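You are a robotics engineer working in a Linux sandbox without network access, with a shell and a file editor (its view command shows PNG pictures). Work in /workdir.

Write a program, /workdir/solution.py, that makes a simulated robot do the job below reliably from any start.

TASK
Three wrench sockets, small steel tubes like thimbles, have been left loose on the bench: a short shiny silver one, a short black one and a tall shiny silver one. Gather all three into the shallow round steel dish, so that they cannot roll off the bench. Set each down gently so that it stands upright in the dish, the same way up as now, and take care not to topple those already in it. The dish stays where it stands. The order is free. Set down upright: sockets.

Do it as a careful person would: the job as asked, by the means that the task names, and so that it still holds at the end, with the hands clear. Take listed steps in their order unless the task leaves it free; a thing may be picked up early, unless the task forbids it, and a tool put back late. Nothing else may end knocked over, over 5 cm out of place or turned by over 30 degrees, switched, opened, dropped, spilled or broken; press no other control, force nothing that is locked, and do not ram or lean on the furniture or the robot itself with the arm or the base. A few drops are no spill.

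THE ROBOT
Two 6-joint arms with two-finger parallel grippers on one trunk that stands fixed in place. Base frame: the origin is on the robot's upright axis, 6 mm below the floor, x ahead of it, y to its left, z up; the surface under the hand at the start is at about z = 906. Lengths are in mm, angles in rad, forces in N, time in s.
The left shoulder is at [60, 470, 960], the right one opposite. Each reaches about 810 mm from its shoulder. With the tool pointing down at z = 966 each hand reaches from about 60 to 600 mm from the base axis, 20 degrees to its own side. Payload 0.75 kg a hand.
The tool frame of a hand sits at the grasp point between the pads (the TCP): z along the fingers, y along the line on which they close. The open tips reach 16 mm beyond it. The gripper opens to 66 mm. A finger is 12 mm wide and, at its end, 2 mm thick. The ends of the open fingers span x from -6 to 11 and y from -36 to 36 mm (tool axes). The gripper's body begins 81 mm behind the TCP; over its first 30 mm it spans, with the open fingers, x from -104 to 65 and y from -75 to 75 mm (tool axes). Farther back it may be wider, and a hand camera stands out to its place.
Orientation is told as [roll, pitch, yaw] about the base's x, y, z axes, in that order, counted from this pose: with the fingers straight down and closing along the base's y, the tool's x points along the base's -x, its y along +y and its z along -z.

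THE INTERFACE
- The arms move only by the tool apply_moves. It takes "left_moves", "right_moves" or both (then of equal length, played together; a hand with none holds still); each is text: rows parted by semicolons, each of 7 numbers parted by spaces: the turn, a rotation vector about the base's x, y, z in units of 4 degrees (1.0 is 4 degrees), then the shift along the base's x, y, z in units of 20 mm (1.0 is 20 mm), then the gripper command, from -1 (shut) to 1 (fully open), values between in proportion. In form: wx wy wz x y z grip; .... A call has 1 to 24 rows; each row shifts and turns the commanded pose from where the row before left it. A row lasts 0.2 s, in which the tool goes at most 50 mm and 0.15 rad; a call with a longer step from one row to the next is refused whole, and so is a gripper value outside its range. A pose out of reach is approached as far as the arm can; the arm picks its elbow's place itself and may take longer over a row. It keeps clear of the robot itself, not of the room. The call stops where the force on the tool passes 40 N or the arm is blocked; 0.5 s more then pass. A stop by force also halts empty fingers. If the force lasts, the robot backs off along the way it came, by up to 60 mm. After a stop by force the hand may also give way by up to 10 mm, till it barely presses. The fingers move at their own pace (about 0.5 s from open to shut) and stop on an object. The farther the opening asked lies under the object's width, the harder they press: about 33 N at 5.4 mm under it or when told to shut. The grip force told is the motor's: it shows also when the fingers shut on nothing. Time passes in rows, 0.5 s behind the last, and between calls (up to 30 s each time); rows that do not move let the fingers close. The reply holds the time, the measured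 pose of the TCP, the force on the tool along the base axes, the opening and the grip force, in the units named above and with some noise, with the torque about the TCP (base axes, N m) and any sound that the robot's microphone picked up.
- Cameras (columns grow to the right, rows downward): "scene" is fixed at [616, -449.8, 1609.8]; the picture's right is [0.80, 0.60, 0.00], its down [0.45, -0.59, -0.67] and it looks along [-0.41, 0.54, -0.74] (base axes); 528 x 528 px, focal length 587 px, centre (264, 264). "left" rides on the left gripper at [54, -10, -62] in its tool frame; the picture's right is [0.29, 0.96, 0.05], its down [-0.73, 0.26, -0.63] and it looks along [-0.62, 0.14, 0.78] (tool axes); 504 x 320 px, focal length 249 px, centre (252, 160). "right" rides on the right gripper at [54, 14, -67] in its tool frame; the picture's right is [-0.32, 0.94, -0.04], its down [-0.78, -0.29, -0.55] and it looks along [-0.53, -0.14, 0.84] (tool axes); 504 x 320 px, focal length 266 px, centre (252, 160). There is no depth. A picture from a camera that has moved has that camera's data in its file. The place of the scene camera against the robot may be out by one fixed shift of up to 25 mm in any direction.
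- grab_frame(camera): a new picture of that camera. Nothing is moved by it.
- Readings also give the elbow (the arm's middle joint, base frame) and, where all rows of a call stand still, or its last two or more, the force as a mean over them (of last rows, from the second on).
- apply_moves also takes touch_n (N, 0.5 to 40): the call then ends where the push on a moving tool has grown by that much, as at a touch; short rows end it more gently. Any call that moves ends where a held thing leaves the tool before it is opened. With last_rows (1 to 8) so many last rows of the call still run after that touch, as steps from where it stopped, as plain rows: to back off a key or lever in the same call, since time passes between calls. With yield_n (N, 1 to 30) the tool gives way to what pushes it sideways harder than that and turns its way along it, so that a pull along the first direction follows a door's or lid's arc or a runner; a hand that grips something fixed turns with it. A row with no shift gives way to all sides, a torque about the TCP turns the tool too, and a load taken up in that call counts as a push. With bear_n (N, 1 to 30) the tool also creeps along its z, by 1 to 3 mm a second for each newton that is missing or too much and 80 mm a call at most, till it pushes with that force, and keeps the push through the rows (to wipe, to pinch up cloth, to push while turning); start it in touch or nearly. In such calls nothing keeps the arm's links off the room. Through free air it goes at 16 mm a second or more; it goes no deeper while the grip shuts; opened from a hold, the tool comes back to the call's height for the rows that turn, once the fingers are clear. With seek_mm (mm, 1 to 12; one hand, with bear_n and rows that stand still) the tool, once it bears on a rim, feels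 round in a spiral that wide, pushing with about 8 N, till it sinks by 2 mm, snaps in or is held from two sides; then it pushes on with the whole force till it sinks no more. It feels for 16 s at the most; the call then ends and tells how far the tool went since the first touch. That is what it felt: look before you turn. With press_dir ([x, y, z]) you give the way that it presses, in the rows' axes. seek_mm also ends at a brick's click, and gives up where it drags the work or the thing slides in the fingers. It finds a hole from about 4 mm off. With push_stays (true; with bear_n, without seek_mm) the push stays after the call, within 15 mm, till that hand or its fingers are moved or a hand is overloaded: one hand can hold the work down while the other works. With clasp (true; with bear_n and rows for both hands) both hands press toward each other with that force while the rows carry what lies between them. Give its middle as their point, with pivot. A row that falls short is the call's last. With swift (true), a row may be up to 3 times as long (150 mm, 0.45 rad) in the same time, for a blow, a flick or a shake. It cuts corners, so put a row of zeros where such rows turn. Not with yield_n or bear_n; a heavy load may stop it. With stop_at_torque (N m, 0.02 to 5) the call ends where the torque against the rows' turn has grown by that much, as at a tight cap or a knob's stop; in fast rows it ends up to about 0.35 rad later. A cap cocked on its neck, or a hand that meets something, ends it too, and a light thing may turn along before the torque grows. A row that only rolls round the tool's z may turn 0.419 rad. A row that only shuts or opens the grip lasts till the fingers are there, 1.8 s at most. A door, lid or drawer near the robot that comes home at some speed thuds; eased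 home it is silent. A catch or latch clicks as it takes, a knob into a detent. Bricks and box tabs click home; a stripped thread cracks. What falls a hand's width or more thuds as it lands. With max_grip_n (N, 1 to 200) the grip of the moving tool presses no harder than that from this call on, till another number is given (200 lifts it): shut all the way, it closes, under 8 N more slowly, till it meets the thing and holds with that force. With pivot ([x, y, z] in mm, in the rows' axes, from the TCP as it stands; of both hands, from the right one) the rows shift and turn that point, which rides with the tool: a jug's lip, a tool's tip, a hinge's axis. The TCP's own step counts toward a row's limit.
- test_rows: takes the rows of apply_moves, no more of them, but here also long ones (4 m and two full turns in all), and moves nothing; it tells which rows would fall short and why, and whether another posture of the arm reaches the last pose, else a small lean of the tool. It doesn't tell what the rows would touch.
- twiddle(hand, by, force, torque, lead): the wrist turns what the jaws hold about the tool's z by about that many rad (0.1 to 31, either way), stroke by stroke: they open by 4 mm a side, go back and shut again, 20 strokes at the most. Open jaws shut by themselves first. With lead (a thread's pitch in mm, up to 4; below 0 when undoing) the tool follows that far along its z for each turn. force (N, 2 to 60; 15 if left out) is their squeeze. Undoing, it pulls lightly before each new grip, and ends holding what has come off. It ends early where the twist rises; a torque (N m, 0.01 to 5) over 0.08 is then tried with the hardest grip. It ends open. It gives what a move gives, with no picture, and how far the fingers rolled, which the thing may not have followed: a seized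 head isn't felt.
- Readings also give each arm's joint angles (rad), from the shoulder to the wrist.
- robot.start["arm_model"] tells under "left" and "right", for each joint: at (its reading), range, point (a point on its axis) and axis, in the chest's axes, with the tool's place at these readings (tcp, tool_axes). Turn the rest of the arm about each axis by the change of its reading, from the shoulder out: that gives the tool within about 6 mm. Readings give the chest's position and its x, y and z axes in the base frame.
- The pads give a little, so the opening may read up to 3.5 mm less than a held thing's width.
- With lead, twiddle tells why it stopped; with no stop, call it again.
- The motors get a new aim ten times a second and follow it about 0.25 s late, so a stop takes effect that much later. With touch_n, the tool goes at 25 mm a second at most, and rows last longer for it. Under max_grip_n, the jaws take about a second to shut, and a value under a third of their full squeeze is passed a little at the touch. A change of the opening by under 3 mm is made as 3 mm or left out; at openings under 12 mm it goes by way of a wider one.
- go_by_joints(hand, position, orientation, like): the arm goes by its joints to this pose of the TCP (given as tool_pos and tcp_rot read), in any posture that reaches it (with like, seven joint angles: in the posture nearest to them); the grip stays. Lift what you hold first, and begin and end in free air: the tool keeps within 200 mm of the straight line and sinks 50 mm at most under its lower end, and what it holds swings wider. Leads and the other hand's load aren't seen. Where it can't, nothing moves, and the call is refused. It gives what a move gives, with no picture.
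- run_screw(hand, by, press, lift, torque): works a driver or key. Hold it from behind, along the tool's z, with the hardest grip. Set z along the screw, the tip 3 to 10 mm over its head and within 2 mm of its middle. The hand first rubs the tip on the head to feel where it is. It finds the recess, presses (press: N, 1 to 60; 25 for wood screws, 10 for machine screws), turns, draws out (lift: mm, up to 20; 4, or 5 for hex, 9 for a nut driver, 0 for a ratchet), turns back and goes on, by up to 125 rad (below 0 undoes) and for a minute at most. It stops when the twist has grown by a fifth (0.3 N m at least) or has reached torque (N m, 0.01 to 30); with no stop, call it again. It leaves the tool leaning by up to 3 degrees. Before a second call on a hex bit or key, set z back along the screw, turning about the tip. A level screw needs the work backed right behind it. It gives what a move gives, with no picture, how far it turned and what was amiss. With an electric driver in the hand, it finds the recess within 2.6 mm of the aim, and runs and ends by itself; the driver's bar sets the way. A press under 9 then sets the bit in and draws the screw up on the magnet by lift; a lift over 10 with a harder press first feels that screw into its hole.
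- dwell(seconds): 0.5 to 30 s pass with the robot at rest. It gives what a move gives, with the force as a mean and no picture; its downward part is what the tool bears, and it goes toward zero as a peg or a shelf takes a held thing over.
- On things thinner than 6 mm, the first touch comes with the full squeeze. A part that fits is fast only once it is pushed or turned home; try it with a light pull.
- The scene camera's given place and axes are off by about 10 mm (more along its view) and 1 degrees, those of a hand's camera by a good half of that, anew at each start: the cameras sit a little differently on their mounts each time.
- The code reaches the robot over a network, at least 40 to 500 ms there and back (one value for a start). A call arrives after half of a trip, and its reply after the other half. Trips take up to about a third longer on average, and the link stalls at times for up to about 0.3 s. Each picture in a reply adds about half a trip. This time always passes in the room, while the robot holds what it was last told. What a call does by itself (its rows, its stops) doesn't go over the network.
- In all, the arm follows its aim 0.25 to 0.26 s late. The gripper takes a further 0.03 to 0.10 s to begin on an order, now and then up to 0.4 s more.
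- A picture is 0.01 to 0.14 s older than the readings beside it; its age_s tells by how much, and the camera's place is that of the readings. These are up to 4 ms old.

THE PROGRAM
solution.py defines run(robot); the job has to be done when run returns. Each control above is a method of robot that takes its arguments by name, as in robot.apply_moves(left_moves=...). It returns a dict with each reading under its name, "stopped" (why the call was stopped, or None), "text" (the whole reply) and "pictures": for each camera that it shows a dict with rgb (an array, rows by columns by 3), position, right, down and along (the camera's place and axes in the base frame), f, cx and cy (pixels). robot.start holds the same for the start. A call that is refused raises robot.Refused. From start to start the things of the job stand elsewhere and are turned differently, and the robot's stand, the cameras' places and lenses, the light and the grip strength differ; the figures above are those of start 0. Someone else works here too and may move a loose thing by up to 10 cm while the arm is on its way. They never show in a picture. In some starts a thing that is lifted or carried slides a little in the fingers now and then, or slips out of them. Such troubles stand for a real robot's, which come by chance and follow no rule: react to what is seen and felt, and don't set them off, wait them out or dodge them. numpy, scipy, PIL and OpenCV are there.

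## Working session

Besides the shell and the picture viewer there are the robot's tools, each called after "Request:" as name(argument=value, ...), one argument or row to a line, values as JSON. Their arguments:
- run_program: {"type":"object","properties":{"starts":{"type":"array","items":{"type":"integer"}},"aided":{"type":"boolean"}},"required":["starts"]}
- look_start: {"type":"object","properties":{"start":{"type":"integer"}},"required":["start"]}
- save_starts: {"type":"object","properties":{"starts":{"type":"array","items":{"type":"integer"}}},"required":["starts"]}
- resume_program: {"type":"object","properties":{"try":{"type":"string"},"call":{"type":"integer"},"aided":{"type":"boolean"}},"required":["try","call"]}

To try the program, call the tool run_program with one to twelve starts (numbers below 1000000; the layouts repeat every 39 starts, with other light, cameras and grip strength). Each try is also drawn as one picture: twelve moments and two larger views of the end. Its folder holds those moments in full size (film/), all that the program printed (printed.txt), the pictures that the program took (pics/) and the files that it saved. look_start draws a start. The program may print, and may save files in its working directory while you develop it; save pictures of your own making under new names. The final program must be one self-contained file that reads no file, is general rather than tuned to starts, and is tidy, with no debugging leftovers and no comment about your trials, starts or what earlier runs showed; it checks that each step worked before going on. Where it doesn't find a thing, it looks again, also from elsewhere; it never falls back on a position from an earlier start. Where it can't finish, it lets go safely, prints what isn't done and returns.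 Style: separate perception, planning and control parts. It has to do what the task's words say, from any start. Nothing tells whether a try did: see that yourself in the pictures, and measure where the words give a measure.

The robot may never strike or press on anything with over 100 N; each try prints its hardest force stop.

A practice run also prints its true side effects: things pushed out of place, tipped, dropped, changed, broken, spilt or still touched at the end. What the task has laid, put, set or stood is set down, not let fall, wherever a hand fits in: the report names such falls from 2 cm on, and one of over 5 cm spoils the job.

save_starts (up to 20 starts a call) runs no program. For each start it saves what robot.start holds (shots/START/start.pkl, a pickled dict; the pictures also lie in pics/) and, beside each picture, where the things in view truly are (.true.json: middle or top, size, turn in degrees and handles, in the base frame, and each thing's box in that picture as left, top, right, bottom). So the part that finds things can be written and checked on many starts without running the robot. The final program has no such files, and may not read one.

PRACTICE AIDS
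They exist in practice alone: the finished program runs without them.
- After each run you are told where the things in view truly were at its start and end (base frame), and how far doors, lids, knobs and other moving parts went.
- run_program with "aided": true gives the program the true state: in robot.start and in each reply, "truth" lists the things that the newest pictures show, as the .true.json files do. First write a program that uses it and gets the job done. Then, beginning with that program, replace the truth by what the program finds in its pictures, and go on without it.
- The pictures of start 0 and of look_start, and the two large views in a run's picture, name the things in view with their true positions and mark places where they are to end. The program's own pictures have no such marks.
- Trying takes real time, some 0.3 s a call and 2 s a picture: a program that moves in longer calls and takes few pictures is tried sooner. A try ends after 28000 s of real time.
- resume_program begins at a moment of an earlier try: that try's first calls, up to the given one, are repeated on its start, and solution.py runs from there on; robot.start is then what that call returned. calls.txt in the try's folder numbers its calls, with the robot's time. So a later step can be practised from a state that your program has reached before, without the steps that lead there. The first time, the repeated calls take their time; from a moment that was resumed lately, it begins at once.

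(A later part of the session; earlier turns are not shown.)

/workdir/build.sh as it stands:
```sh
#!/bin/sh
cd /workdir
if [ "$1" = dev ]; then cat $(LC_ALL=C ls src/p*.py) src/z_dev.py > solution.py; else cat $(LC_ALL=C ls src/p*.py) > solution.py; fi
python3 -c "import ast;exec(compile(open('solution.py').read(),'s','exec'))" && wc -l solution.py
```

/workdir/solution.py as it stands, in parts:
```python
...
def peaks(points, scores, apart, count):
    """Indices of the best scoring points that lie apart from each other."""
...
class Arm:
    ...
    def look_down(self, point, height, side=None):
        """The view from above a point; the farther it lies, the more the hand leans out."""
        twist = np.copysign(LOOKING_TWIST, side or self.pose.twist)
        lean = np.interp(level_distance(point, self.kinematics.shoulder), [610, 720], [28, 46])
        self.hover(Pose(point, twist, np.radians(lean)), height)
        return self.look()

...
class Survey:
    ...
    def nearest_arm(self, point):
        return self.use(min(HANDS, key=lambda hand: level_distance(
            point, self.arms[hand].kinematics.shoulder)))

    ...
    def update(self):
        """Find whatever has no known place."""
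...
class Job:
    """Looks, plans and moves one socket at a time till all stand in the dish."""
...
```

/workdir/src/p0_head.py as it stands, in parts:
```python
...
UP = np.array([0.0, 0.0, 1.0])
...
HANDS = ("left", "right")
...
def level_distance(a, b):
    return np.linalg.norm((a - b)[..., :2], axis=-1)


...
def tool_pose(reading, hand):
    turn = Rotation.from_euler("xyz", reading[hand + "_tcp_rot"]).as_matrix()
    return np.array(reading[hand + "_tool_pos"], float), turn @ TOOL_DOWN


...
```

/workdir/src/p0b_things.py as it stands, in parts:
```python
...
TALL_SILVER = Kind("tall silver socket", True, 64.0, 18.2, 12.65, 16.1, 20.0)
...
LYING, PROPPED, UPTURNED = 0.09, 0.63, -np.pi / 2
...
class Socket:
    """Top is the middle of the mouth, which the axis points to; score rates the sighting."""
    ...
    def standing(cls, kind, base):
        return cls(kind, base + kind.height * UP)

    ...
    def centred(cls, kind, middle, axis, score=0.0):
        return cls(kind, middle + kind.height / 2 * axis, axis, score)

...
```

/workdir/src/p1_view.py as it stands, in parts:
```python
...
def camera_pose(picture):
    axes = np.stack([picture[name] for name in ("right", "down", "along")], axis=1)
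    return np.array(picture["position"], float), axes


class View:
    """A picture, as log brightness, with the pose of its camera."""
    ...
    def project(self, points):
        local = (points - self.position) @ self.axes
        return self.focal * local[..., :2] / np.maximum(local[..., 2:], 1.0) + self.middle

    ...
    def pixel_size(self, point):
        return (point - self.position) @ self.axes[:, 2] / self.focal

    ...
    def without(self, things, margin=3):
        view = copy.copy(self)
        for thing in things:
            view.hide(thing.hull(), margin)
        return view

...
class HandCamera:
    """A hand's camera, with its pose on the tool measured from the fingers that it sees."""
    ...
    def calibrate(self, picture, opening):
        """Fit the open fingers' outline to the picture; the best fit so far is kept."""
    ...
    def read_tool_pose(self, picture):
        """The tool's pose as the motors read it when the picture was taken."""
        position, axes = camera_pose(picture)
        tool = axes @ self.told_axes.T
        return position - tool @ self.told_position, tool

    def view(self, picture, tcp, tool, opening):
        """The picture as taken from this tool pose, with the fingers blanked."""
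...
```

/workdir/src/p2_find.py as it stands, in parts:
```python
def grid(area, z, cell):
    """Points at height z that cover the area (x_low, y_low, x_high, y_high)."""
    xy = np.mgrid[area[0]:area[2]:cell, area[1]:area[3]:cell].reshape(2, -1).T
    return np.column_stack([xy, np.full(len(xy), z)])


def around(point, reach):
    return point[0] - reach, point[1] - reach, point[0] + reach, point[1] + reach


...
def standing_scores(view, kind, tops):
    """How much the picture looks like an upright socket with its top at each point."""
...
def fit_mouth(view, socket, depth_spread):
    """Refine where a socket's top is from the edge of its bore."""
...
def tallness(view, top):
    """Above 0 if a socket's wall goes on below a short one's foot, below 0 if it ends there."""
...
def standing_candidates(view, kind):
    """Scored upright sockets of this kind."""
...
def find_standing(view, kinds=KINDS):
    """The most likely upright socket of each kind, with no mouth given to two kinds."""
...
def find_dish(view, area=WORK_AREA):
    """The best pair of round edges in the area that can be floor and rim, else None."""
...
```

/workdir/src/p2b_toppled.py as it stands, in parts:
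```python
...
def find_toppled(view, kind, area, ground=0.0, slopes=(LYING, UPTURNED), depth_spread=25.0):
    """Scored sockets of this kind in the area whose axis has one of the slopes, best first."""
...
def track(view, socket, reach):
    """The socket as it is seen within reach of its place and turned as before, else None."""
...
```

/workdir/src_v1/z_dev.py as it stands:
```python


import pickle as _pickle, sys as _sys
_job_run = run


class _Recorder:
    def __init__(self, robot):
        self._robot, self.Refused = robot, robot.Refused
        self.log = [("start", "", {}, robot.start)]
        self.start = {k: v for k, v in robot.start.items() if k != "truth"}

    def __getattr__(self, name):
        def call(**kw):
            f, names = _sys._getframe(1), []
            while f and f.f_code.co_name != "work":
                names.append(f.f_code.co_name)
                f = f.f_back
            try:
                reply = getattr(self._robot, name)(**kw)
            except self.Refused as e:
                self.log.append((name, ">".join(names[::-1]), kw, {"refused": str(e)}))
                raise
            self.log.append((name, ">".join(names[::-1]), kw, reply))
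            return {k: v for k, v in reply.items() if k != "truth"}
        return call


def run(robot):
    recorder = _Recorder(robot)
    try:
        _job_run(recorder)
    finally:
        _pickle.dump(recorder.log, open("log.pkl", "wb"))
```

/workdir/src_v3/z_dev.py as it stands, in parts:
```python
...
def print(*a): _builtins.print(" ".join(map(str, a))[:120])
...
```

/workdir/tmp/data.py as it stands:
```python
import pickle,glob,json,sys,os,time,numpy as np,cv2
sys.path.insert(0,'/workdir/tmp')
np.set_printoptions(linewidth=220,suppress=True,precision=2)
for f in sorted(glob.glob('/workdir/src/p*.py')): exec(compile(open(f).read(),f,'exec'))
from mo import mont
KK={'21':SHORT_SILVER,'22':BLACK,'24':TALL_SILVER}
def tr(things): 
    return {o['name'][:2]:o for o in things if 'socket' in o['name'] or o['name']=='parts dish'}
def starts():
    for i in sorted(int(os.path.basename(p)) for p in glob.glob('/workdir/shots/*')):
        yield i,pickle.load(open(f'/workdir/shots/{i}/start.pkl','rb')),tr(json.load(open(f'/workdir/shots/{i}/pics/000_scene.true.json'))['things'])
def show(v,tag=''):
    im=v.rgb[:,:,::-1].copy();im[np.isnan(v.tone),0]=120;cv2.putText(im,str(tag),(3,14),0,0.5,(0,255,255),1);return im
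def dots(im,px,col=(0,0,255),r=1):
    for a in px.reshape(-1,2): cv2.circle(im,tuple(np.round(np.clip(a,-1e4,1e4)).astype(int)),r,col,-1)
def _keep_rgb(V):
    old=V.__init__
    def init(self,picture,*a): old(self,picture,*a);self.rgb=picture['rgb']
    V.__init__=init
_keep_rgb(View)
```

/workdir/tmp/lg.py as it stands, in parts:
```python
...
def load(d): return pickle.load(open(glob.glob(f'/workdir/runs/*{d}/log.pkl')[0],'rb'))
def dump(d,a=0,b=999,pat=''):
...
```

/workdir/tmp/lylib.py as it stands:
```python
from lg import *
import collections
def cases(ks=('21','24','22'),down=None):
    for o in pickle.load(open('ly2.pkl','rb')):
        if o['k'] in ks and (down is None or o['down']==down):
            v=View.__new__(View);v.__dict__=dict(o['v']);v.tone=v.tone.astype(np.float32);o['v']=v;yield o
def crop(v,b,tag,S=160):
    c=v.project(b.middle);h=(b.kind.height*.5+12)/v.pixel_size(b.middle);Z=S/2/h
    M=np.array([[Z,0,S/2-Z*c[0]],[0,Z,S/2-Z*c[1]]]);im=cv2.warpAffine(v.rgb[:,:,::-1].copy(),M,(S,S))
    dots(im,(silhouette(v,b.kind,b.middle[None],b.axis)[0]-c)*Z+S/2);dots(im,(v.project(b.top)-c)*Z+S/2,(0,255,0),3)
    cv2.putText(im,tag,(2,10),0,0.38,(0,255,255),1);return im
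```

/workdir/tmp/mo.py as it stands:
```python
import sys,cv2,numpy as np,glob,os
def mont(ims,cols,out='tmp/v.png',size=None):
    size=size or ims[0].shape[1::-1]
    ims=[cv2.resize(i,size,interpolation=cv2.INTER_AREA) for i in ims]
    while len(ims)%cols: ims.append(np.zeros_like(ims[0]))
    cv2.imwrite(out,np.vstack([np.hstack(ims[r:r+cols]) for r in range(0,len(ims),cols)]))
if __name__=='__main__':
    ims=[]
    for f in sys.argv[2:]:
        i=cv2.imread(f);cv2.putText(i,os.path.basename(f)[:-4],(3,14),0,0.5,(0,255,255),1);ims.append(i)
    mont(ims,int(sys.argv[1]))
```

```bash
cd /workdir && for s in 91 93; do echo == $s; cat runs/016_start$s/printed.txt; ls runs/016_start$s/pics | wc -l; ls -l --time-style=full-iso runs/016_start$s/pics | tail -6; ls -l --time-style=full-iso runs/016_start$s/pics | sed -n 2,3p; done; for s in 90 92 97 135; do ls -l --time-style=full-iso runs/016_start$s/film.png runs/016_start$s/solution.py; done; ls -l --time-style=full-iso runs/015_start83/film.png runs/015_start83/solution.py runs/014_start54/film.png runs/014_start54/solution.py
```

```text
== 91
20 tall  r [ 642. -191.] (-123 39 13) (-93 40 0) lay
Looking again: the tall silver socket is not where it was.
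39 tall  r [ 638. -191.] (-146 40 0) (-93 40 0) lay
Looking again: the right hand does not get down to its aim.
58 tall  r [ 639. -189.] (-124 39 13) (-92 40 0) lay
Looking again: the tall silver socket is not where it was.
81 tall  r [ 611. -212.] (-165 40 0) (-118 -42 0) lay
Looking again: the tall silver socket is not where it was.
178
-rw-r--r-- 1 agent agent    199 1970-01-01 00:00:00.000000000 +0000 286_left.json
-rw-r--r-- 1 agent agent 165493 1970-01-01 00:00:00.000000000 +0000 286_left.png
-rw-r--r-- 1 agent agent    198 1970-01-01 00:00:00.000000000 +0000 288_left.json
-rw-r--r-- 1 agent agent 164959 1970-01-01 00:00:00.000000000 +0000 288_left.png
-rw-r--r-- 1 agent agent    196 1970-01-01 00:00:00.000000000 +0000 290_left.json
-rw-r--r-- 1 agent agent 166845 1970-01-01 00:00:00.000000000 +0000 290_left.png
-rw-r--r-- 1 agent agent    195 1970-01-01 00:00:00.000000000 +0000 000_left.json
-rw-r--r-- 1 agent agent 203547 1970-01-01 00:00:00.000000000 +0000 000_left.png
== 93
Looking again: the black socket is not where it was.
Looking again: the tall silver socket has left the fingers.
Looking again: the left hand does not get down to its aim.
Looking again: the tall silver socket has slid to the fingertips.
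200
-rw-r--r-- 1 agent agent    196 1970-01-01 00:00:00.000000000 +0000 364_right.json
-rw-r--r-- 1 agent agent 226851 1970-01-01 00:00:00.000000000 +0000 364_right.png
-rw-r--r-- 1 agent agent    201 1970-01-01 00:00:00.000000000 +0000 368_right.json
-rw-r--r-- 1 agent agent 235157 1970-01-01 00:00:00.000000000 +0000 368_right.png
-rw-r--r-- 1 agent agent    199 1970-01-01 00:00:00.000000000 +0000 371_right.json
-rw-r--r-- 1 agent agent 235345 1970-01-01 00:00:00.000000000 +0000 371_right.png
-rw-r--r-- 1 agent agent    192 1970-01-01 00:00:00.000000000 +0000 000_left.json
-rw-r--r-- 1 agent agent 236674 1970-01-01 00:00:00.000000000 +0000 000_left.png
-rw-r--r-- 1 agent agent 1185632 1970-01-01 00:00:00.000000000 +0000 runs/016_start90/film.png
-rw-r--r-- 1 agent agent   86377 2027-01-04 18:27:59.176547350 +0000 runs/016_start90/solution.py
-rw-r--r-- 1 agent agent 1116917 1970-01-01 00:00:00.000000000 +0000 runs/016_start92/film.png
-rw-r--r-- 1 agent agent   86377 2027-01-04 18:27:13.325580074 +0000 runs/016_start92/solution.py
-rw-r--r-- 1 agent agent 1089866 1970-01-01 00:00:00.000000000 +0000 runs/016_start97/film.png
-rw-r--r-- 1 agent agent   86377 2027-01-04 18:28:29.511304367 +0000 runs/016_start97/solution.py
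-rw-r--r-- 1 agent agent 1080624 1970-01-01 00:00:00.000000000 +0000 runs/016_start135/film.png
-rw-r--r-- 1 agent agent   86377 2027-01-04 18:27:11.333782820 +0000 runs/016_start135/solution.py
-rw-r--r-- 1 agent agent 1165148 1970-01-01 00:00:00.000000000 +0000 runs/014_start54/film.png
-rw-r--r-- 1 agent agent   84892 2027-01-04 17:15:22.990326025 +0000 runs/014_start54/solution.py
-rw-r--r-- 1 agent agent 1133467 1970-01-01 00:00:00.000000000 +0000 runs/015_start83/film.png
-rw-r--r-- 1 agent agent   84551 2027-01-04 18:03:45.846661808 +0000 runs/015_start83/solution.py
```

```bash
cd /workdir && ls runs/016_start91/pics | grep png | head -40 | tr '\n' ' '; dmesg 2>/dev/null | tail -3; cat > tmp/pp.py <<'EOF'
from data import *
ims=[]
for a in sys.argv[1:]:
    d,ns=a.split(':')
    for n in ns.split(','):
        f=sorted(glob.glob(f'/workdir/runs/{d}/pics/{int(n):03d}_*.png'))[-1];im=cv2.imread(f)
        if im.shape[0]>400: im=im[190:510,12:516].copy()
        cv2.putText(im,f'{d} {os.path.basename(f)}',(3,14),0,0.5,(0,255,255),1);ims.append(im)
mont(ims,3,'v.png')
EOF
ls runs/016_start91/.link | head -5
```

```text
000_left.png 000_right.png 000_scene.png 002_scene.png 005_left.png 007_left.png 010_scene.png 011_scene.png 014_left.png 019_right.png 021_right.png 024_scene.png 027_right.png 029_right.png 033_right.png 038_left.png 040_scene.png 044_right.png 047_right.png 050_scene.png 053_right.png 055_right.png 059_right.png 061_right.png 070_left.png 071_scene.png 073_scene.png 076_right.png 078_right.png 081_right.png 087_left.png 088_scene.png 092_right.png 094_scene.png 096_right.png 098_right.png 101_scene.png 103_right.png 107_left.png 108_scene.png answer0
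answer1
answer10
answer100
answer101
```

Request:
save_starts(
  starts=[91,93],
)

```text
shots/91: start.pkl, pics/000_scene.true.json, pics/000_right.true.json, pics/000_left.true.json
shots/93: start.pkl, pics/000_scene.true.json, pics/000_right.true.json, pics/000_left.true.json
```

```bash
cd /workdir/tmp && python3 pp.py 016_start91:2,10,14,19,21,29,33,47,61 && python3 -c "
import json
for o in json.load(open('/workdir/shots/91/pics/000_scene.true.json'))['things']: print(o['name'],o.get('centre'),o.get('size'))"
```

```text
21 mm socket [397.0, 286.0, 915.0] [33.0, 33.0, 34.0]
parts dish [502.0, 65.0, 913.0] [146.0, 142.0, 30.0]
22 mm impact socket [448.0, -122.0, 915.0] [34.0, 34.0, 35.0]
24 mm deep socket [345.0, 194.0, 929.0] [37.0, 37.0, 64.0]
rubber mallet [570.0, -549.0, 924.0] [296.0, 94.0, 54.0]
```

View /workdir/tmp/v.png

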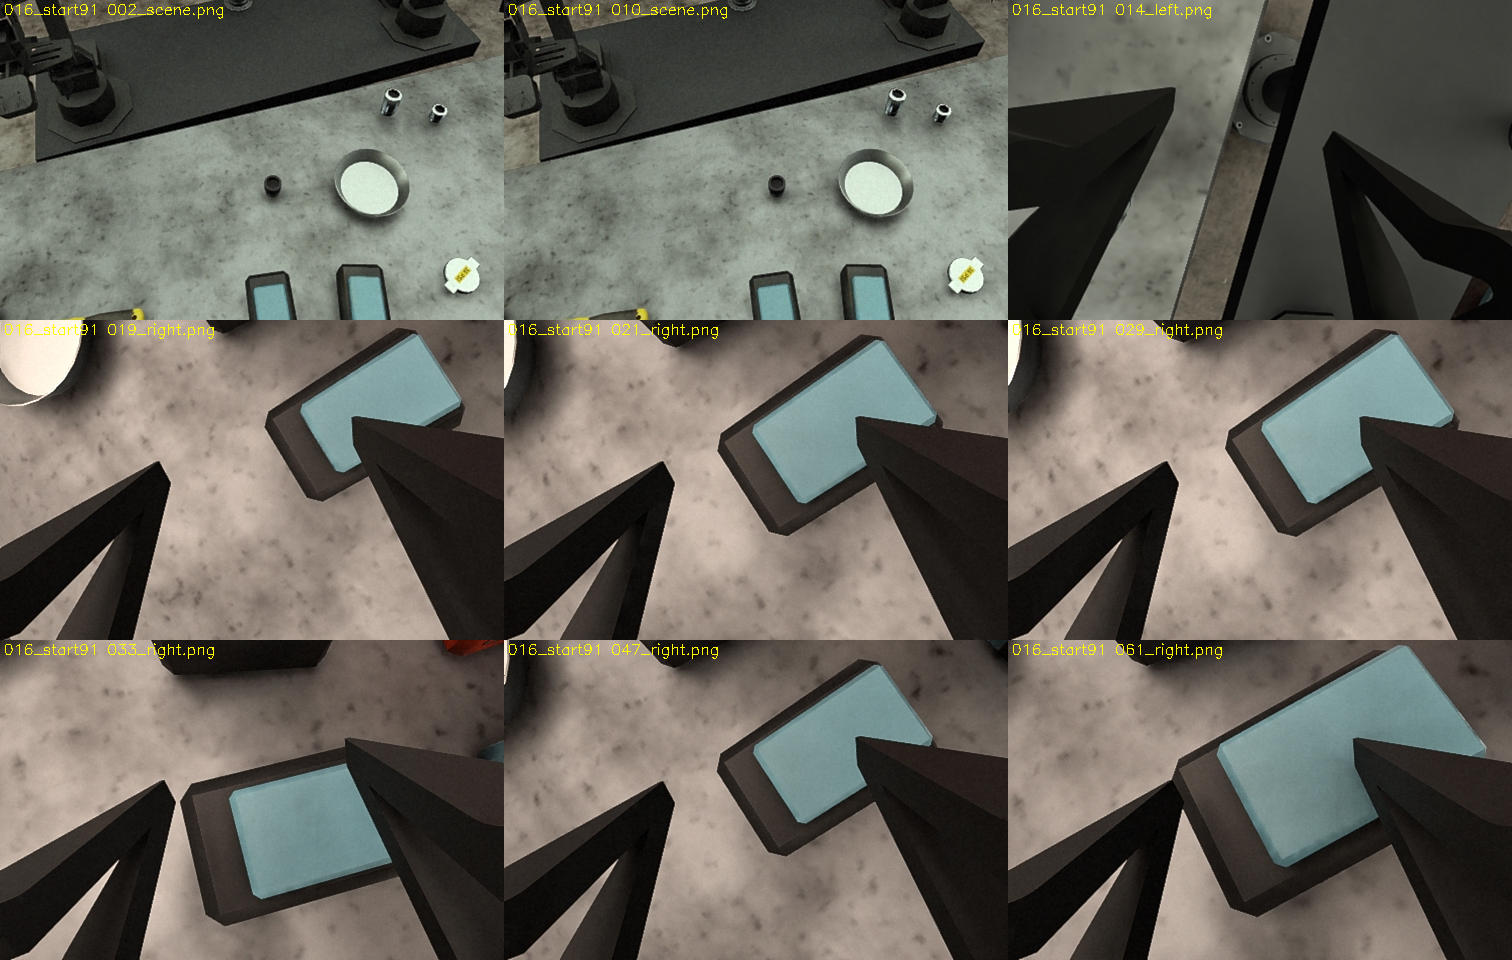

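```bash
cd /workdir/tmp && cat ../runs/016_start91/pics/010_scene.json; echo; cat >> data.py <<'EOF'
def picture(d,n):
    f=sorted(glob.glob(f'/workdir/runs/{d}/pics/{int(n):03d}_*.png'))[-1];j=json.load(open(f[:-3]+'json'))
    return {**{k:np.array(x) if isinstance(x,list) else x for k,x in j.items()},'rgb':cv2.imread(f)[:,:,::-1]}
EOF
cat > d15.py <<'EOF'
from data import *
for n in (0,2,10,11,24):
    p=picture('016_start91',n);pos,ax=camera_pose(p);v=View(p,pos-903*UP,ax)
    print(n,{k.name[:5]:(s.top.round(),round(s.score,2)) for k,s in find_standing(v).items()})
    kind=TALL_SILVER
    tops=grid(around(np.array([345,194]),50),kind.height,1.5);sc=standing_scores(v,kind,tops);i=sc.argmax()
    s,seen=fit_mouth(v,Socket(kind,tops[i]),15)
    print('  raw',tops[i],sc[i].round(2),'fit',s.top.round(1),seen,standing_scores(v,kind,s.top[None]),'tall',tallness(v,s.top))
c=v.project(s.top).astype(int);im=p['rgb'][c[1]-25:c[1]+45,c[0]-30:c[0]+70,::-1];cv2.imwrite('v.png',cv2.resize(im,None,fx=8,fy=8,interpolation=cv2.INTER_NEAREST))
EOF
python3 d15.py
```

```text
{"position": [832.6, -260.2, 1722.7], "right": [0.3113, 0.9503, 0.0], "down": [0.7297, -0.239, -0.6407], "along": [-0.6088, 0.1995, -0.7678], "f": 437.1, "cx": 264.0, "cy": 264.0, "age_s": 0.077}
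0 {'short': (array([365., 229.,  36.]), np.float64(0.79)), 'black': (array([ 488., -106.,   49.]), np.float64(0.82))}
  raw [383.5 210.   64. ] 0.71 fit [374.4 219.4  50.4] 1.0 [0.74] tall 0.20740830898284912
2 {'short': (array([366., 228.,  36.]), np.float64(0.84)), 'black': (array([ 488., -105.,   47.]), np.float64(0.84))}
  raw [383.5 210.   64. ] 0.7 fit [374.6 219.4  50.6] 1.0 [0.73] tall 0.040077805519104004
10 {'short': (array([366., 228.,  36.]), np.float64(0.84)), 'black': (array([ 488., -106.,   48.]), np.float64(0.84))}
  raw [383.5 210.   64. ] 0.7 fit [374.4 219.4  50.5] 1.0 [0.72] tall 0.05103743076324463
11 {'short': (array([366., 228.,  36.]), np.float64(0.83)), 'black': (array([ 488., -106.,   48.]), np.float64(0.83))}
  raw [383.5 210.   64. ] 0.7 fit [374.4 219.5  50.4] 1.0 [0.73] tall 0.0677558183670044
24 {'short': (array([366., 229.,  36.]), np.float64(0.82)), 'black': (array([ 488., -106.,   49.]), np.float64(0.82))}
  raw [383.5 210.   64. ] 0.69 fit [374.4 219.5  50.4] 1.0 [0.72] tall 0.07610321044921875
```

View /workdir/tmp/v.png

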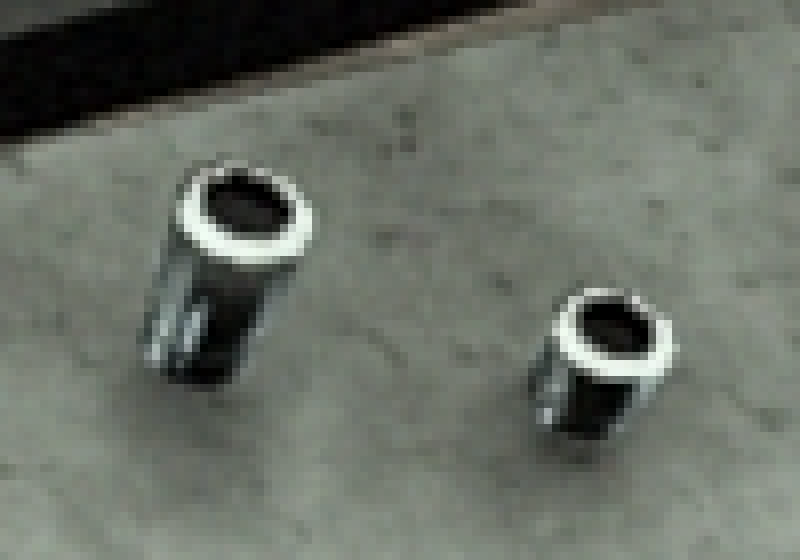

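Request:
save_starts(
  starts=[390,391,392,393,394,395,396,397,398,399,400,401,402,403,404,405,406,407,408,409],
)

```text
shots/390: start.pkl, pics/000_scene.true.json, pics/000_right.true.json, pics/000_left.true.json
shots/391: start.pkl, pics/000_scene.true.json, pics/000_right.true.json, pics/000_left.true.json
shots/392: start.pkl, pics/000_scene.true.json, pics/000_right.true.json, pics/000_left.true.json
shots/393: start.pkl, pics/000_scene.true.json, pics/000_right.true.json, pics/000_left.true.json
shots/394: start.pkl, pics/000_scene.true.json, pics/000_right.true.json, pics/000_left.true.json
shots/395: start.pkl, pics/000_scene.true.json, pics/000_right.true.json, pics/000_left.true.json
shots/396: start.pkl, pics/000_scene.true.json, pics/000_right.true.json, pics/000_left.true.json
shots/397: start.pkl, pics/000_scene.true.json, pics/000_right.true.json, pics/000_left.true.json
shots/398: start.pkl, pics/000_scene.true.json, pics/000_right.true.json, pics/000_left.true.json
shots/399: start.pkl, pics/000_scene.true.json, pics/000_right.true.json, pics/000_left.true.json
shots/400: start.pkl, pics/000_scene.true.json, pics/000_right.true.json, pics/000_left.true.json
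shots/401: start.pkl, pics/000_scene.true.json, pics/000_right.true.json, pics/000_left.true.json
shots/402: start.pkl, pics/000_scene.true.json, pics/000_right.true.json, pics/000_left.true.json
shots/403: start.pkl, pics/000_scene.true.json, pics/000_right.true.json, pics/000_left.true.json
shots/404: start.pkl, pics/000_scene.true.json, pics/000_right.true.json, pics/000_left.true.json
shots/405: start.pkl, pics/000_scene.true.json, pics/000_right.true.json, pics/000_left.true.json
shots/406: start.pkl, pics/000_scene.true.json, pics/000_right.true.json, pics/000_left.true.json
shots/407: start.pkl, pics/000_scene.true.json, pics/000_right.true.json, pics/000_left.true.json
shots/408: start.pkl, pics/000_scene.true.json, pics/000_right.true.json, pics/000_left.true.json
shots/409: start.pkl, pics/000_scene.true.json, pics/000_right.true.json, pics/000_left.true.json
```

Request:
save_starts(
  starts=[429,430,431,432,433,434,435,436,437,438,439,440,441,442,443,444,445,446,447,448],
)

```text
shots/429: start.pkl, pics/000_scene.true.json, pics/000_right.true.json, pics/000_left.true.json
shots/430: start.pkl, pics/000_scene.true.json, pics/000_right.true.json, pics/000_left.true.json
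shots/431: start.pkl, pics/000_scene.true.json, pics/000_right.true.json, pics/000_left.true.json
shots/432: start.pkl, pics/000_scene.true.json, pics/000_right.true.json, pics/000_left.true.json
shots/433: start.pkl, pics/000_scene.true.json, pics/000_right.true.json, pics/000_left.true.json
shots/434: start.pkl, pics/000_scene.true.json, pics/000_right.true.json, pics/000_left.true.json
shots/435: start.pkl, pics/000_scene.true.json, pics/000_right.true.json, pics/000_left.true.json
shots/436: start.pkl, pics/000_scene.true.json, pics/000_right.true.json, pics/000_left.true.json
shots/437: start.pkl, pics/000_scene.true.json, pics/000_right.true.json, pics/000_left.true.json
shots/438: start.pkl, pics/000_scene.true.json, pics/000_right.true.json, pics/000_left.true.json
shots/439: start.pkl, pics/000_scene.true.json, pics/000_right.true.json, pics/000_left.true.json
shots/440: start.pkl, pics/000_scene.true.json, pics/000_right.true.json, pics/000_left.true.json
shots/441: start.pkl, pics/000_scene.true.json, pics/000_right.true.json, pics/000_left.true.json
shots/442: start.pkl, pics/000_scene.true.json, pics/000_right.true.json, pics/000_left.true.json
shots/443: start.pkl, pics/000_scene.true.json, pics/000_right.true.json, pics/000_left.true.json
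shots/444: start.pkl, pics/000_scene.true.json, pics/000_right.true.json, pics/000_left.true.json
shots/445: start.pkl, pics/000_scene.true.json, pics/000_right.true.json, pics/000_left.true.json
shots/446: start.pkl, pics/000_scene.true.json, pics/000_right.true.json, pics/000_left.true.json
shots/447: start.pkl, pics/000_scene.true.json, pics/000_right.true.json, pics/000_left.true.json
shots/448: start.pkl, pics/000_scene.true.json, pics/000_right.true.json, pics/000_left.true.json
```

Request:
save_starts(
  starts=[468,469,470,471,472,473,474,475,476,477,478,479,480,481,482,483,484,485,486,487],
)

```text
shots/468: start.pkl, pics/000_scene.true.json, pics/000_right.true.json, pics/000_left.true.json
shots/469: start.pkl, pics/000_scene.true.json, pics/000_right.true.json, pics/000_left.true.json
shots/470: start.pkl, pics/000_scene.true.json, pics/000_right.true.json, pics/000_left.true.json
shots/471: start.pkl, pics/000_scene.true.json, pics/000_right.true.json, pics/000_left.true.json
shots/472: start.pkl, pics/000_scene.true.json, pics/000_right.true.json, pics/000_left.true.json
shots/473: start.pkl, pics/000_scene.true.json, pics/000_right.true.json, pics/000_left.true.json
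shots/474: start.pkl, pics/000_scene.true.json, pics/000_right.true.json, pics/000_left.true.json
shots/475: start.pkl, pics/000_scene.true.json, pics/000_right.true.json, pics/000_left.true.json
shots/476: start.pkl, pics/000_scene.true.json, pics/000_right.true.json, pics/000_left.true.json
shots/477: start.pkl, pics/000_scene.true.json, pics/000_right.true.json, pics/000_left.true.json
shots/478: start.pkl, pics/000_scene.true.json, pics/000_right.true.json, pics/000_left.true.json
shots/479: start.pkl, pics/000_scene.true.json, pics/000_right.true.json, pics/000_left.true.json
shots/480: start.pkl, pics/000_scene.true.json, pics/000_right.true.json, pics/000_left.true.json
shots/481: start.pkl, pics/000_scene.true.json, pics/000_right.true.json, pics/000_left.true.json
shots/482: start.pkl, pics/000_scene.true.json, pics/000_right.true.json, pics/000_left.true.json
shots/483: start.pkl, pics/000_scene.true.json, pics/000_right.true.json, pics/000_left.true.json
shots/484: start.pkl, pics/000_scene.true.json, pics/000_right.true.json, pics/000_left.true.json
shots/485: start.pkl, pics/000_scene.true.json, pics/000_right.true.json, pics/000_left.true.json
shots/486: start.pkl, pics/000_scene.true.json, pics/000_right.true.json, pics/000_left.true.json
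shots/487: start.pkl, pics/000_scene.true.json, pics/000_right.true.json, pics/000_left.true.json
```

Request:
save_starts(
  starts=[507,508,509,510,511,512,513,514,515,516,517,518,519,520,521,522,523,524,525,526],
)

```text
shots/507: start.pkl, pics/000_scene.true.json, pics/000_right.true.json, pics/000_left.true.json
shots/508: start.pkl, pics/000_scene.true.json, pics/000_right.true.json, pics/000_left.true.json
shots/509: start.pkl, pics/000_scene.true.json, pics/000_right.true.json, pics/000_left.true.json
shots/510: start.pkl, pics/000_scene.true.json, pics/000_right.true.json, pics/000_left.true.json
shots/511: start.pkl, pics/000_scene.true.json, pics/000_right.true.json, pics/000_left.true.json
shots/512: start.pkl, pics/000_scene.true.json, pics/000_right.true.json, pics/000_left.true.json
shots/513: start.pkl, pics/000_scene.true.json, pics/000_right.true.json, pics/000_left.true.json
shots/514: start.pkl, pics/000_scene.true.json, pics/000_right.true.json, pics/000_left.true.json
shots/515: start.pkl, pics/000_scene.true.json, pics/000_right.true.json, pics/000_left.true.json
shots/516: start.pkl, pics/000_scene.true.json, pics/000_right.true.json, pics/000_left.true.json
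shots/517: start.pkl, pics/000_scene.true.json, pics/000_right.true.json, pics/000_left.true.json
shots/518: start.pkl, pics/000_scene.true.json, pics/000_right.true.json, pics/000_left.true.json
shots/519: start.pkl, pics/000_scene.true.json, pics/000_right.true.json, pics/000_left.true.json
shots/520: start.pkl, pics/000_scene.true.json, pics/000_right.true.json, pics/000_left.true.json
shots/521: start.pkl, pics/000_scene.true.json, pics/000_right.true.json, pics/000_left.true.json
shots/522: start.pkl, pics/000_scene.true.json, pics/000_right.true.json, pics/000_left.true.json
shots/523: start.pkl, pics/000_scene.true.json, pics/000_right.true.json, pics/000_left.true.json
shots/524: start.pkl, pics/000_scene.true.json, pics/000_right.true.json, pics/000_left.true.json
shots/525: start.pkl, pics/000_scene.true.json, pics/000_right.true.json, pics/000_left.true.json
shots/526: start.pkl, pics/000_scene.true.json, pics/000_right.true.json, pics/000_left.true.json
```

```bash
cd /workdir && ls shots | wc -l; ls shots | sort -n | tr '\n' ' '; cat tmp/ev.py | head -40
```

```text
122
0 1 2 3 4 5 6 7 8 9 10 11 12 13 14 15 16 17 18 19 39 40 41 42 43 44 45 46 47 48 49 50 51 52 53 54 55 56 57 58 91 93 390 391 392 393 394 395 396 397 398 399 400 401 402 403 404 405 406 407 408 409 429 430 431 432 433 434 435 436 437 438 439 440 441 442 443 444 445 446 447 448 468 469 470 471 472 473 474 475 476 477 478 479 480 481 482 483 484 485 486 487 507 508 509 510 511 512 513 514 515 516 517 518 519 520 521 522 523 524 525 526 from data import *
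def topof(o,z0): return np.array([*o['centre'][:2],o['foot_top_z'][1]-z0])
for i,st,T in starts():
    t0=time.time()
    pic=st['pictures']['scene'];p,ax=camera_pose(pic);v=View(pic,p-903*UP,ax)
    F=find_standing(v);d=find_dish(v);s=f'{i:2d} '
    for k,K in KK.items():
        if k not in T: s+=f' {k}:(hidden) '+('FP' if K in F else '');continue
        t=topof(T[k],903)
        s+=f' {k}:'+(f'{np.round(v.slide_to(F[K].top,K.height)-t)[:2]} {F[K].score:.2f}' if K in F else 'MISS')
    print(s,' D',None if d is None else (np.round(d.base[:2]-T['pa']['centre'][:2]),round(d.score,2)),f'{time.time()-t0:.1f}s')
```

```bash
cd /workdir/tmp && python3 -c "
import json;print(json.load(open('/workdir/shots/91/pics/000_scene.true.json'))['things'][0])" && cat > evs.py <<'EOF'
from data import *
from multiprocessing import Pool
def one(i):
    st=pickle.load(open(f'/workdir/shots/{i}/start.pkl','rb'));T=tr(json.load(open(f'/workdir/shots/{i}/pics/000_scene.true.json'))['things'])
    pic=st['pictures']['scene'];p,ax=camera_pose(pic);v=View(pic,p-903*UP,ax)
    def who(s):
        x,y=v.project(s.top)
        for k,o in T.items():
            b=[o[n] for n in o if 'box' in n][0]
            if k!='pa' and b[0]<=x<=b[2] and b[1]<=y<=b[1]+(b[2]-b[0]): return k
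        return 'x'
    C={k:[(who(s),s.score) for s in standing_candidates(v,K)] for k,K in KK.items()}
    F=find_standing(v);d=find_dish(v)
    return i,list(T),C,{k:(who(F[K]),round(float(F[K].score),2)) for k,K in KK.items() if K in F},None if d is None else (float(level_distance(d.base,np.array(T['pa']['centre']))) if 'pa' in T else -1,d.score),v.pixel_size(np.array([450,100,0]))
if __name__=='__main__':
    ids=sorted(int(os.path.basename(p)) for p in glob.glob('/workdir/shots/*'))
    R=Pool(2).map(one,ids)
    for i,T,C,F,d,px in R:
        bad=[k for k in KK if (k in T and F.get(k,('',))[0]!=k) or (k not in T and k in F)]
        if bad or d is None or d[0]>60 or d[1]<0.7: print(i,f'px{px:.2f}','hidden',[k for k in KK if k not in T],F,d and np.round(d,2),{k:[(w,round(float(s),2)) for w,s in C[k]] for k in bad})
    for k in KK:
        for w in (*KK,'x'):
            s=[max([sc for ww,sc in C[k] if ww==w],default=0) for i,T,C,F,d,px in R if (w in T or w=='x') and (w!='x' or len(T)==4)]
            print(k,'on',w,np.percentile(s,[0,2,5,25,50,75,95,98,100]))
    print('px',np.percentile([r[-1] for r in R],[0,25,50,75,95,100]))
EOF
time OMP_NUM_THREADS=1 python3 evs.py
```

```text
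{'name': '21 mm socket', 'centre': [397.0, 286.0, 915.0], 'size': [33.0, 33.0, 34.0], 'yaw': 173.0, 'tilt': 0, 'foot_top_z': [897.0, 932.0], 'box': [441, 293, 459, 313]}
91 px2.14 hidden [] {'21': ('24', 0.79), '22': ('22', 0.82)} [40.62  0.96] {'21': [('24', 0.79), ('21', 0.73)], '24': [('24', 0.7)]}
436 px1.69 hidden [] {'21': ('24', 0.89), '22': ('22', 0.97)} [9.93 0.91] {'21': [('24', 0.89), ('21', 0.74)], '24': [('24', 0.84)]}
508 px1.11 hidden [] {'21': ('21', 0.9), '24': ('24', 0.94)} [17.49  0.92] {'22': [('22', 0.68)]}
509 px1.48 hidden [] {'21': ('21', 0.94), '22': ('22', 0.99), '24': ('24', 0.99)} [64.5  0.9] {}
21 on 21 [0.73 0.8  0.83 0.91 0.95 0.98 1.   1.   1.  ]
21 on 22 [0.   0.   0.   0.   0.   0.   0.63 0.65 0.85]
21 on 24 [0.   0.   0.   0.   0.67 0.75 0.81 0.88 0.94]
21 on x [0.   0.   0.   0.   0.   0.   0.63 0.65 0.7 ]
22 on 21 [0. 0. 0. 0. 0. 0. 0. 0. 0.]
22 on 22 [0.68 0.75 0.79 0.89 0.95 0.98 0.99 1.   1.  ]
22 on 24 [0. 0. 0. 0. 0. 0. 0. 0. 0.]
22 on x [0. 0. 0. 0. 0. 0. 0. 0. 0.]
24 on 21 [0.   0.   0.   0.   0.   0.   0.   0.   0.65]
24 on 22 [0.   0.   0.   0.   0.   0.   0.   0.   0.63]
24 on 24 [0.7  0.81 0.83 0.93 0.96 0.99 1.   1.   1.  ]
24 on x [0. 0. 0. 0. 0. 0. 0. 0. 0.]
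px [1.03 1.25 1.38 1.56 1.97 2.3 ]
real	1m23.258s
user	2m29.389s
sys	0m8.389s
```

```bash
cd /workdir && cat > tmp/exp_neg.py <<'EOF'


def _work(self):
    self.survey.update()
    cells = self.bench.clutter.cells.data
    cells = np.column_stack([cells, 0 * cells[:, 0]])
    density = np.array([len(x) for x in self.bench.clutter.cells.query_ball_point(cells[:, :2], 20)])
    near = np.minimum(*[level_distance(cells, a.kinematics.shoulder) for a in self.arms.values()]) < 780
    cells, density = cells[near], density[near]
    points = [cells[i] for i in peaks(cells, density, 70, 9)]
    points += [np.array([285.0, y, 0]) for y in (-120, 30)] + [self.bench.dish.base + [0, 70, 0]]
    for point in sorted(points, key=lambda p: p[1]):
        arm = self.survey.nearest_arm(point)
        for height in (160, 120):
            with contextlib.suppress(Setback):
                arm.look_down(point, height)
Job.work = _work
Job.finish = lambda self: None
EOF
./build.sh dev && cat tmp/exp_neg.py >> solution.py; free -m
```

```text
1853 solution.py
               total        used        free      shared  buff/cache   available
Mem:            3984         387        3320          13         514        3597
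Swap:              0           0           0
```

Request:
run_program(
  starts=[392,394,397,407,404],
  aided=true,
)

```text
start 392: the program ran to its end; ended at 78 s after 58 calls; force stops 0; side effects: none; picture: runs/022_start392/film.png
truly, at the start (base frame, mm): 21 mm socket middle [428.0, 317.0, 914.0], turned 125.0 degrees; parts dish middle [442.0, 177.0, 913.0], turned -96.0 degrees; 22 mm impact socket middle [418.0, -81.0, 914.0], turned -153.0 degrees; 24 mm deep socket middle [316.0, 99.0, 929.0], turned 12.0 degrees; rubber mallet middle [578.0, -539.0, 924.0], turned -126.0 degrees; radiator cap middle [682.0, 141.0, 904.0], turned -132.0 degrees
truly, at the end (base frame, mm): 21 mm socket middle [428.0, 317.0, 914.0], turned 125.0 degrees; parts dish middle [442.0, 177.0, 913.0], turned -96.0 degrees; 22 mm impact socket middle [418.0, -81.0, 914.0], turned -153.0 degrees; 24 mm deep socket middle [316.0, 99.0, 929.0], turned 12.0 degrees; tail lamp bulb middle [768.0, 289.0, 921.0], turned -147.0 degrees; radiator cap middle [682.0, 141.0, 904.0], turned -132.0 degrees; bulb test button middle [862.0, 246.0, 940.0], slid to -0.0 (shut 0.0, open 4.0); bulb tester middle [943.0, 285.0, 939.0], turned -93.0 degrees; tool battery middle [702.0, 16.0, 929.0], turned -41.0 degrees; vent button middle [801.0, -18.0, 956.0], slid to -0.0 (shut 0.0, open 4.0); radiator cap tester middle [893.0, 26.0, 959.0], turned -94.0 degrees; rubber mallet middle [578.0, -539.0, 924.0], turned -126.0 degrees; cap tester pump middle [884.0, -34.0, 1078.0], turned to -0.0 degrees (shut 0.0, open 32.0); tool battery middle [704.0, -124.0, 929.0], turned -59.0 degrees
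truly, parts that move: vent button slides from 0 (shut) to 4 (open) mm: -0 at the start, -0 to -0 on the way, -0 at the end; bulb test button slides from 0 (shut) to 4 (open) mm: -0 at the start, -0 to -0 on the way, -0 at the end; dust cap slides from 0 (shut) to 10 (open) mm: 0 at the start, 0 to 0 on the way, 0 at the end; cap tester pump turns from 0 (shut) to 32 (open) degrees: -0 at the start, -0 to -0 on the way, -0 at the end

start 394: the program ran to its end; ended at 40 s after 26 calls; force stops 0; side effects: none; picture: runs/022_start394/film.png
truly, at the start (base frame, mm): 21 mm socket middle [402.0, 188.0, 919.0], turned 15.0 degrees; parts dish middle [525.0, 92.0, 917.0], turned 96.0 degrees; 22 mm impact socket middle [390.0, -118.0, 919.0], turned -179.0 degrees; 24 mm deep socket middle [308.0, 84.0, 934.0], turned -85.0 degrees; radiator cap middle [666.0, 13.0, 909.0], turned -76.0 degrees; tool battery middle [633.0, -289.0, 934.0], turned -119.0 degrees
truly, at the end (base frame, mm): 21 mm socket middle [402.0, 188.0, 919.0], turned 15.0 degrees; parts dish middle [525.0, 92.0, 917.0], turned 96.0 degrees; 22 mm impact socket middle [390.0, -118.0, 919.0], turned -179.0 degrees; 24 mm deep socket middle [308.0, 84.0, 934.0], turned -85.0 degrees; radiator cap middle [666.0, 13.0, 909.0], turned -76.0 degrees; tool battery middle [633.0, -289.0, 934.0], turned -119.0 degrees
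truly, parts that move: bulb test button slides from 0 (shut) to 4 (open) mm: -0 at the start, -0 to -0 on the way, -0 at the end; spark button slides from 0 (shut) to 4 (open) mm: -0 at the start, -0 to -0 on the way, -0 at the end; vent button slides from 0 (shut) to 4 (open) mm: -0 at the start, -0 to -0 on the way, -0 at the end

start 397: the program ran to its end; ended at 57 s after 42 calls; force stops 0; side effects: none; picture: runs/022_start397/film.png
truly, at the start (base frame, mm): 21 mm socket middle [380.0, 226.0, 922.0], turned -30.0 degrees; parts dish middle [519.0, 160.0, 920.0], turned -154.0 degrees; 22 mm impact socket middle [512.0, -84.0, 922.0], turned 77.0 degrees; 24 mm deep socket middle [303.0, 77.0, 937.0], turned 9.0 degrees
truly, at the end (base frame, mm): 21 mm socket middle [380.0, 226.0, 922.0], turned -30.0 degrees; parts dish middle [519.0, 160.0, 920.0], turned -154.0 degrees; 22 mm impact socket middle [512.0, -84.0, 922.0], turned 77.0 degrees; 24 mm deep socket middle [303.0, 77.0, 937.0], turned 9.0 degrees; radiator cap middle [687.0, 211.0, 912.0], turned -96.0 degrees; tool battery middle [701.0, 29.0, 937.0], turned -94.0 degrees; tool battery middle [706.0, -119.0, 937.0], turned -78.0 degrees

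start 407: the program ran to its end; ended at 77 s after 58 calls; force stops 0; side effects: none; picture: runs/022_start407/film.png
truly, at the start (base frame, mm): 21 mm socket middle [457.0, 112.0, 922.0], turned 61.0 degrees; parts dish middle [471.0, -49.0, 921.0], turned -165.0 degrees; 22 mm impact socket middle [580.0, -247.0, 922.0], turned 137.0 degrees; 24 mm deep socket middle [361.0, -19.0, 937.0], turned 26.0 degrees; tool battery middle [652.0, -125.0, 937.0], turned -53.0 degrees; tool battery middle [708.0, -249.0, 937.0], turned -121.0 degrees
truly, at the end (base frame, mm): 21 mm socket middle [457.0, 112.0, 922.0], turned 61.0 degrees; parts dish middle [471.0, -49.0, 921.0], turned -165.0 degrees; 22 mm impact socket middle [580.0, -247.0, 922.0], turned 137.0 degrees; 24 mm deep socket middle [361.0, -19.0, 937.0], turned 26.0 degrees; tail lamp bulb middle [681.0, 261.0, 930.0], turned -136.0 degrees; tail lamp bulb middle [684.0, 207.0, 930.0], turned -139.0 degrees; radiator cap middle [683.0, 66.0, 912.0], turned -85.0 degrees; tool battery middle [652.0, -125.0, 937.0], turned -53.0 degrees; vent button middle [791.0, -144.0, 965.0], slid to -0.0 (shut 0.0, open 4.0); radiator cap tester middle [884.0, -101.0, 968.0], turned -94.0 degrees
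truly, parts that move: vent button slides from 0 (shut) to 4 (open) mm: -0 at the start, -0 to -0 on the way, -0 at the end; cap tester pump turns from 0 (shut) to 32 (open) degrees: -0 at the start, -0 to -0 on the way, -0 at the end

start 404: the program ran to its end; ended at 59 s after 34 calls; force stops 0; side effects: none; picture: runs/022_start404/film.png
truly, at the start (base frame, mm): 21 mm socket middle [402.0, 169.0, 917.0], turned -24.0 degrees; parts dish middle [526.0, 152.0, 916.0], turned -75.0 degrees; 22 mm impact socket middle [452.0, -106.0, 917.0], turned 158.0 degrees; 24 mm deep socket middle [313.0, 52.0, 931.0], turned -86.0 degrees; radiator cap middle [658.0, 100.0, 906.0], turned -76.0 degrees; tool battery middle [664.0, -48.0, 931.0], turned -70.0 degrees
truly, at the end (base frame, mm): 21 mm socket middle [402.0, 169.0, 917.0], turned -24.0 degrees; parts dish middle [526.0, 152.0, 916.0], turned -75.0 degrees; 22 mm impact socket middle [452.0, -106.0, 917.0], turned 158.0 degrees; 24 mm deep socket middle [313.0, 52.0, 931.0], turned -86.0 degrees; radiator cap middle [658.0, 100.0, 906.0], turned -76.0 degrees; tool battery middle [664.0, -48.0, 931.0], turned -70.0 degrees; tool battery middle [718.0, -169.0, 931.0], turned -76.0 degrees
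truly, parts that move: bulb test button slides from 0 (shut) to 4 (open) mm: -0 at the start, -0 to -0 on the way, -0 at the end; spark button slides from 0 (shut) to 4 (open) mm: -0 at the start, -0 to -0 on the way, -0 at the end; blast button slides from 0 (shut) to 4 (open) mm: -0 at the start, -0 to -0 on the way, -0 at the end
```

```bash
cd /workdir && ./build.sh && cd tmp && cat > mkneg.py <<'EOF'
from lg import *
out=[]
for d in sorted(os.listdir('../runs')):
    if d[:3]!='022':continue
    L=load(d);st=L[0][3];T0=tr(st['truth']);bz=T0['24']['centre'][2]-32
    cams={}
    for h in HANDS:
        cams[h]=HandCamera(st['pictures'][h],*tool_pose(st,h));cams[h].calibrate(st['pictures'][h],66)
    S=[Socket.standing(K,np.array(T0[k]['centre'])*[1,1,0]) for k,K in KK.items()]
    for n,(name,stk,kw,r) in enumerate(L):
        if name!='grab_frame' or kw['camera']=='scene':continue
        c=kw['camera'];p=r['pictures'][c];tcp,tool=cams[c].read_tool_pose(p);v=cams[c].view(p,tcp-bz*UP,tool,66).without(S,14)
        out.append((f'{d[9:]} {n}',v.__dict__,tcp*[1,1,0]))
st=pickle.load(open('/workdir/shots/91/start.pkl','rb'));h='right';cam=HandCamera(st['pictures'][h],*tool_pose(st,h));cam.calibrate(st['pictures'][h],66)
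for n in (19,21,27,29,44,47,76,78,81):
    p=picture('016_start91',n);tcp,tool=cam.read_tool_pose(p);out.append((f'91 {n}',cam.view(p,tcp-897*UP,tool,66).__dict__,tcp*[1,1,0]))
pickle.dump(out,open('neg.pkl','wb'));print(len(out))
EOF
python3 mkneg.py; cat > evneg.py <<'EOF'
from lylib import *
from multiprocessing import Pool
N=pickle.load(open('neg.pkl','rb'))
def one(i):
    tag,vd,near=N[i];v=View.__new__(View);v.__dict__=vd;out=[]
    for k,K in KK.items():
        F=find_toppled(v,K,around(near,60),0,[LYING,UPTURNED])
        if F: out.append((F[0].score,k,'up' if F[0].slope<-1 else 'ly',i,F[0].middle,F[0].axis))
        s=track(v,Socket.standing(K,near),35)
        if s: out.append((s.score,k,'STAND',i,s.middle,s.axis))
    return out
if __name__=='__main__':
    R=sorted(sum(Pool(2).map(one,range(len(N))),[]),key=lambda r:-r[0]);pickle.dump(R,open('negres.pkl','wb'))
    for k in KK:
        for m in ('ly','up','STAND'): print(k,m,np.round([r[0] for r in R if r[1:3]==(k,m)],2)[:14],len([r[0] for r in R if r[1:3]==(k,m)]))
    ims=[]
    for sc,k,m,i,mid,ax in R[:30]:
        v=View.__new__(View);v.__dict__=N[i][1];ims.append(crop(v,Socket.centred(KK[k],mid,ax),f'{N[i][0]} {k}{m} {sc:.2f}',140))
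    if ims: mont(ims,10,'v.png')
EOF
time OMP_NUM_THREADS=1 python3 evneg.py
```

```text
1808 solution.py
103
21 ly [0.6  0.58 0.58 0.57 0.56 0.55 0.55 0.55 0.55 0.55 0.54 0.52 0.52 0.51] 19
21 up [0.6  0.59 0.56 0.54 0.53 0.52 0.51 0.5 ] 8
21 STAND [] 0
22 ly [0.58 0.57 0.51 0.5 ] 4
22 up [0.69 0.64 0.59 0.56 0.56 0.54 0.54 0.52] 8
22 STAND [] 0
24 ly [0.73 0.65 0.63 0.63 0.62 0.61 0.6  0.58 0.57 0.55 0.55 0.55 0.54 0.54] 23
24 up [0.6  0.56 0.56 0.53 0.52] 5
24 STAND [] 0
real	1m3.340s
user	1m51.357s
sys	0m9.038s
```

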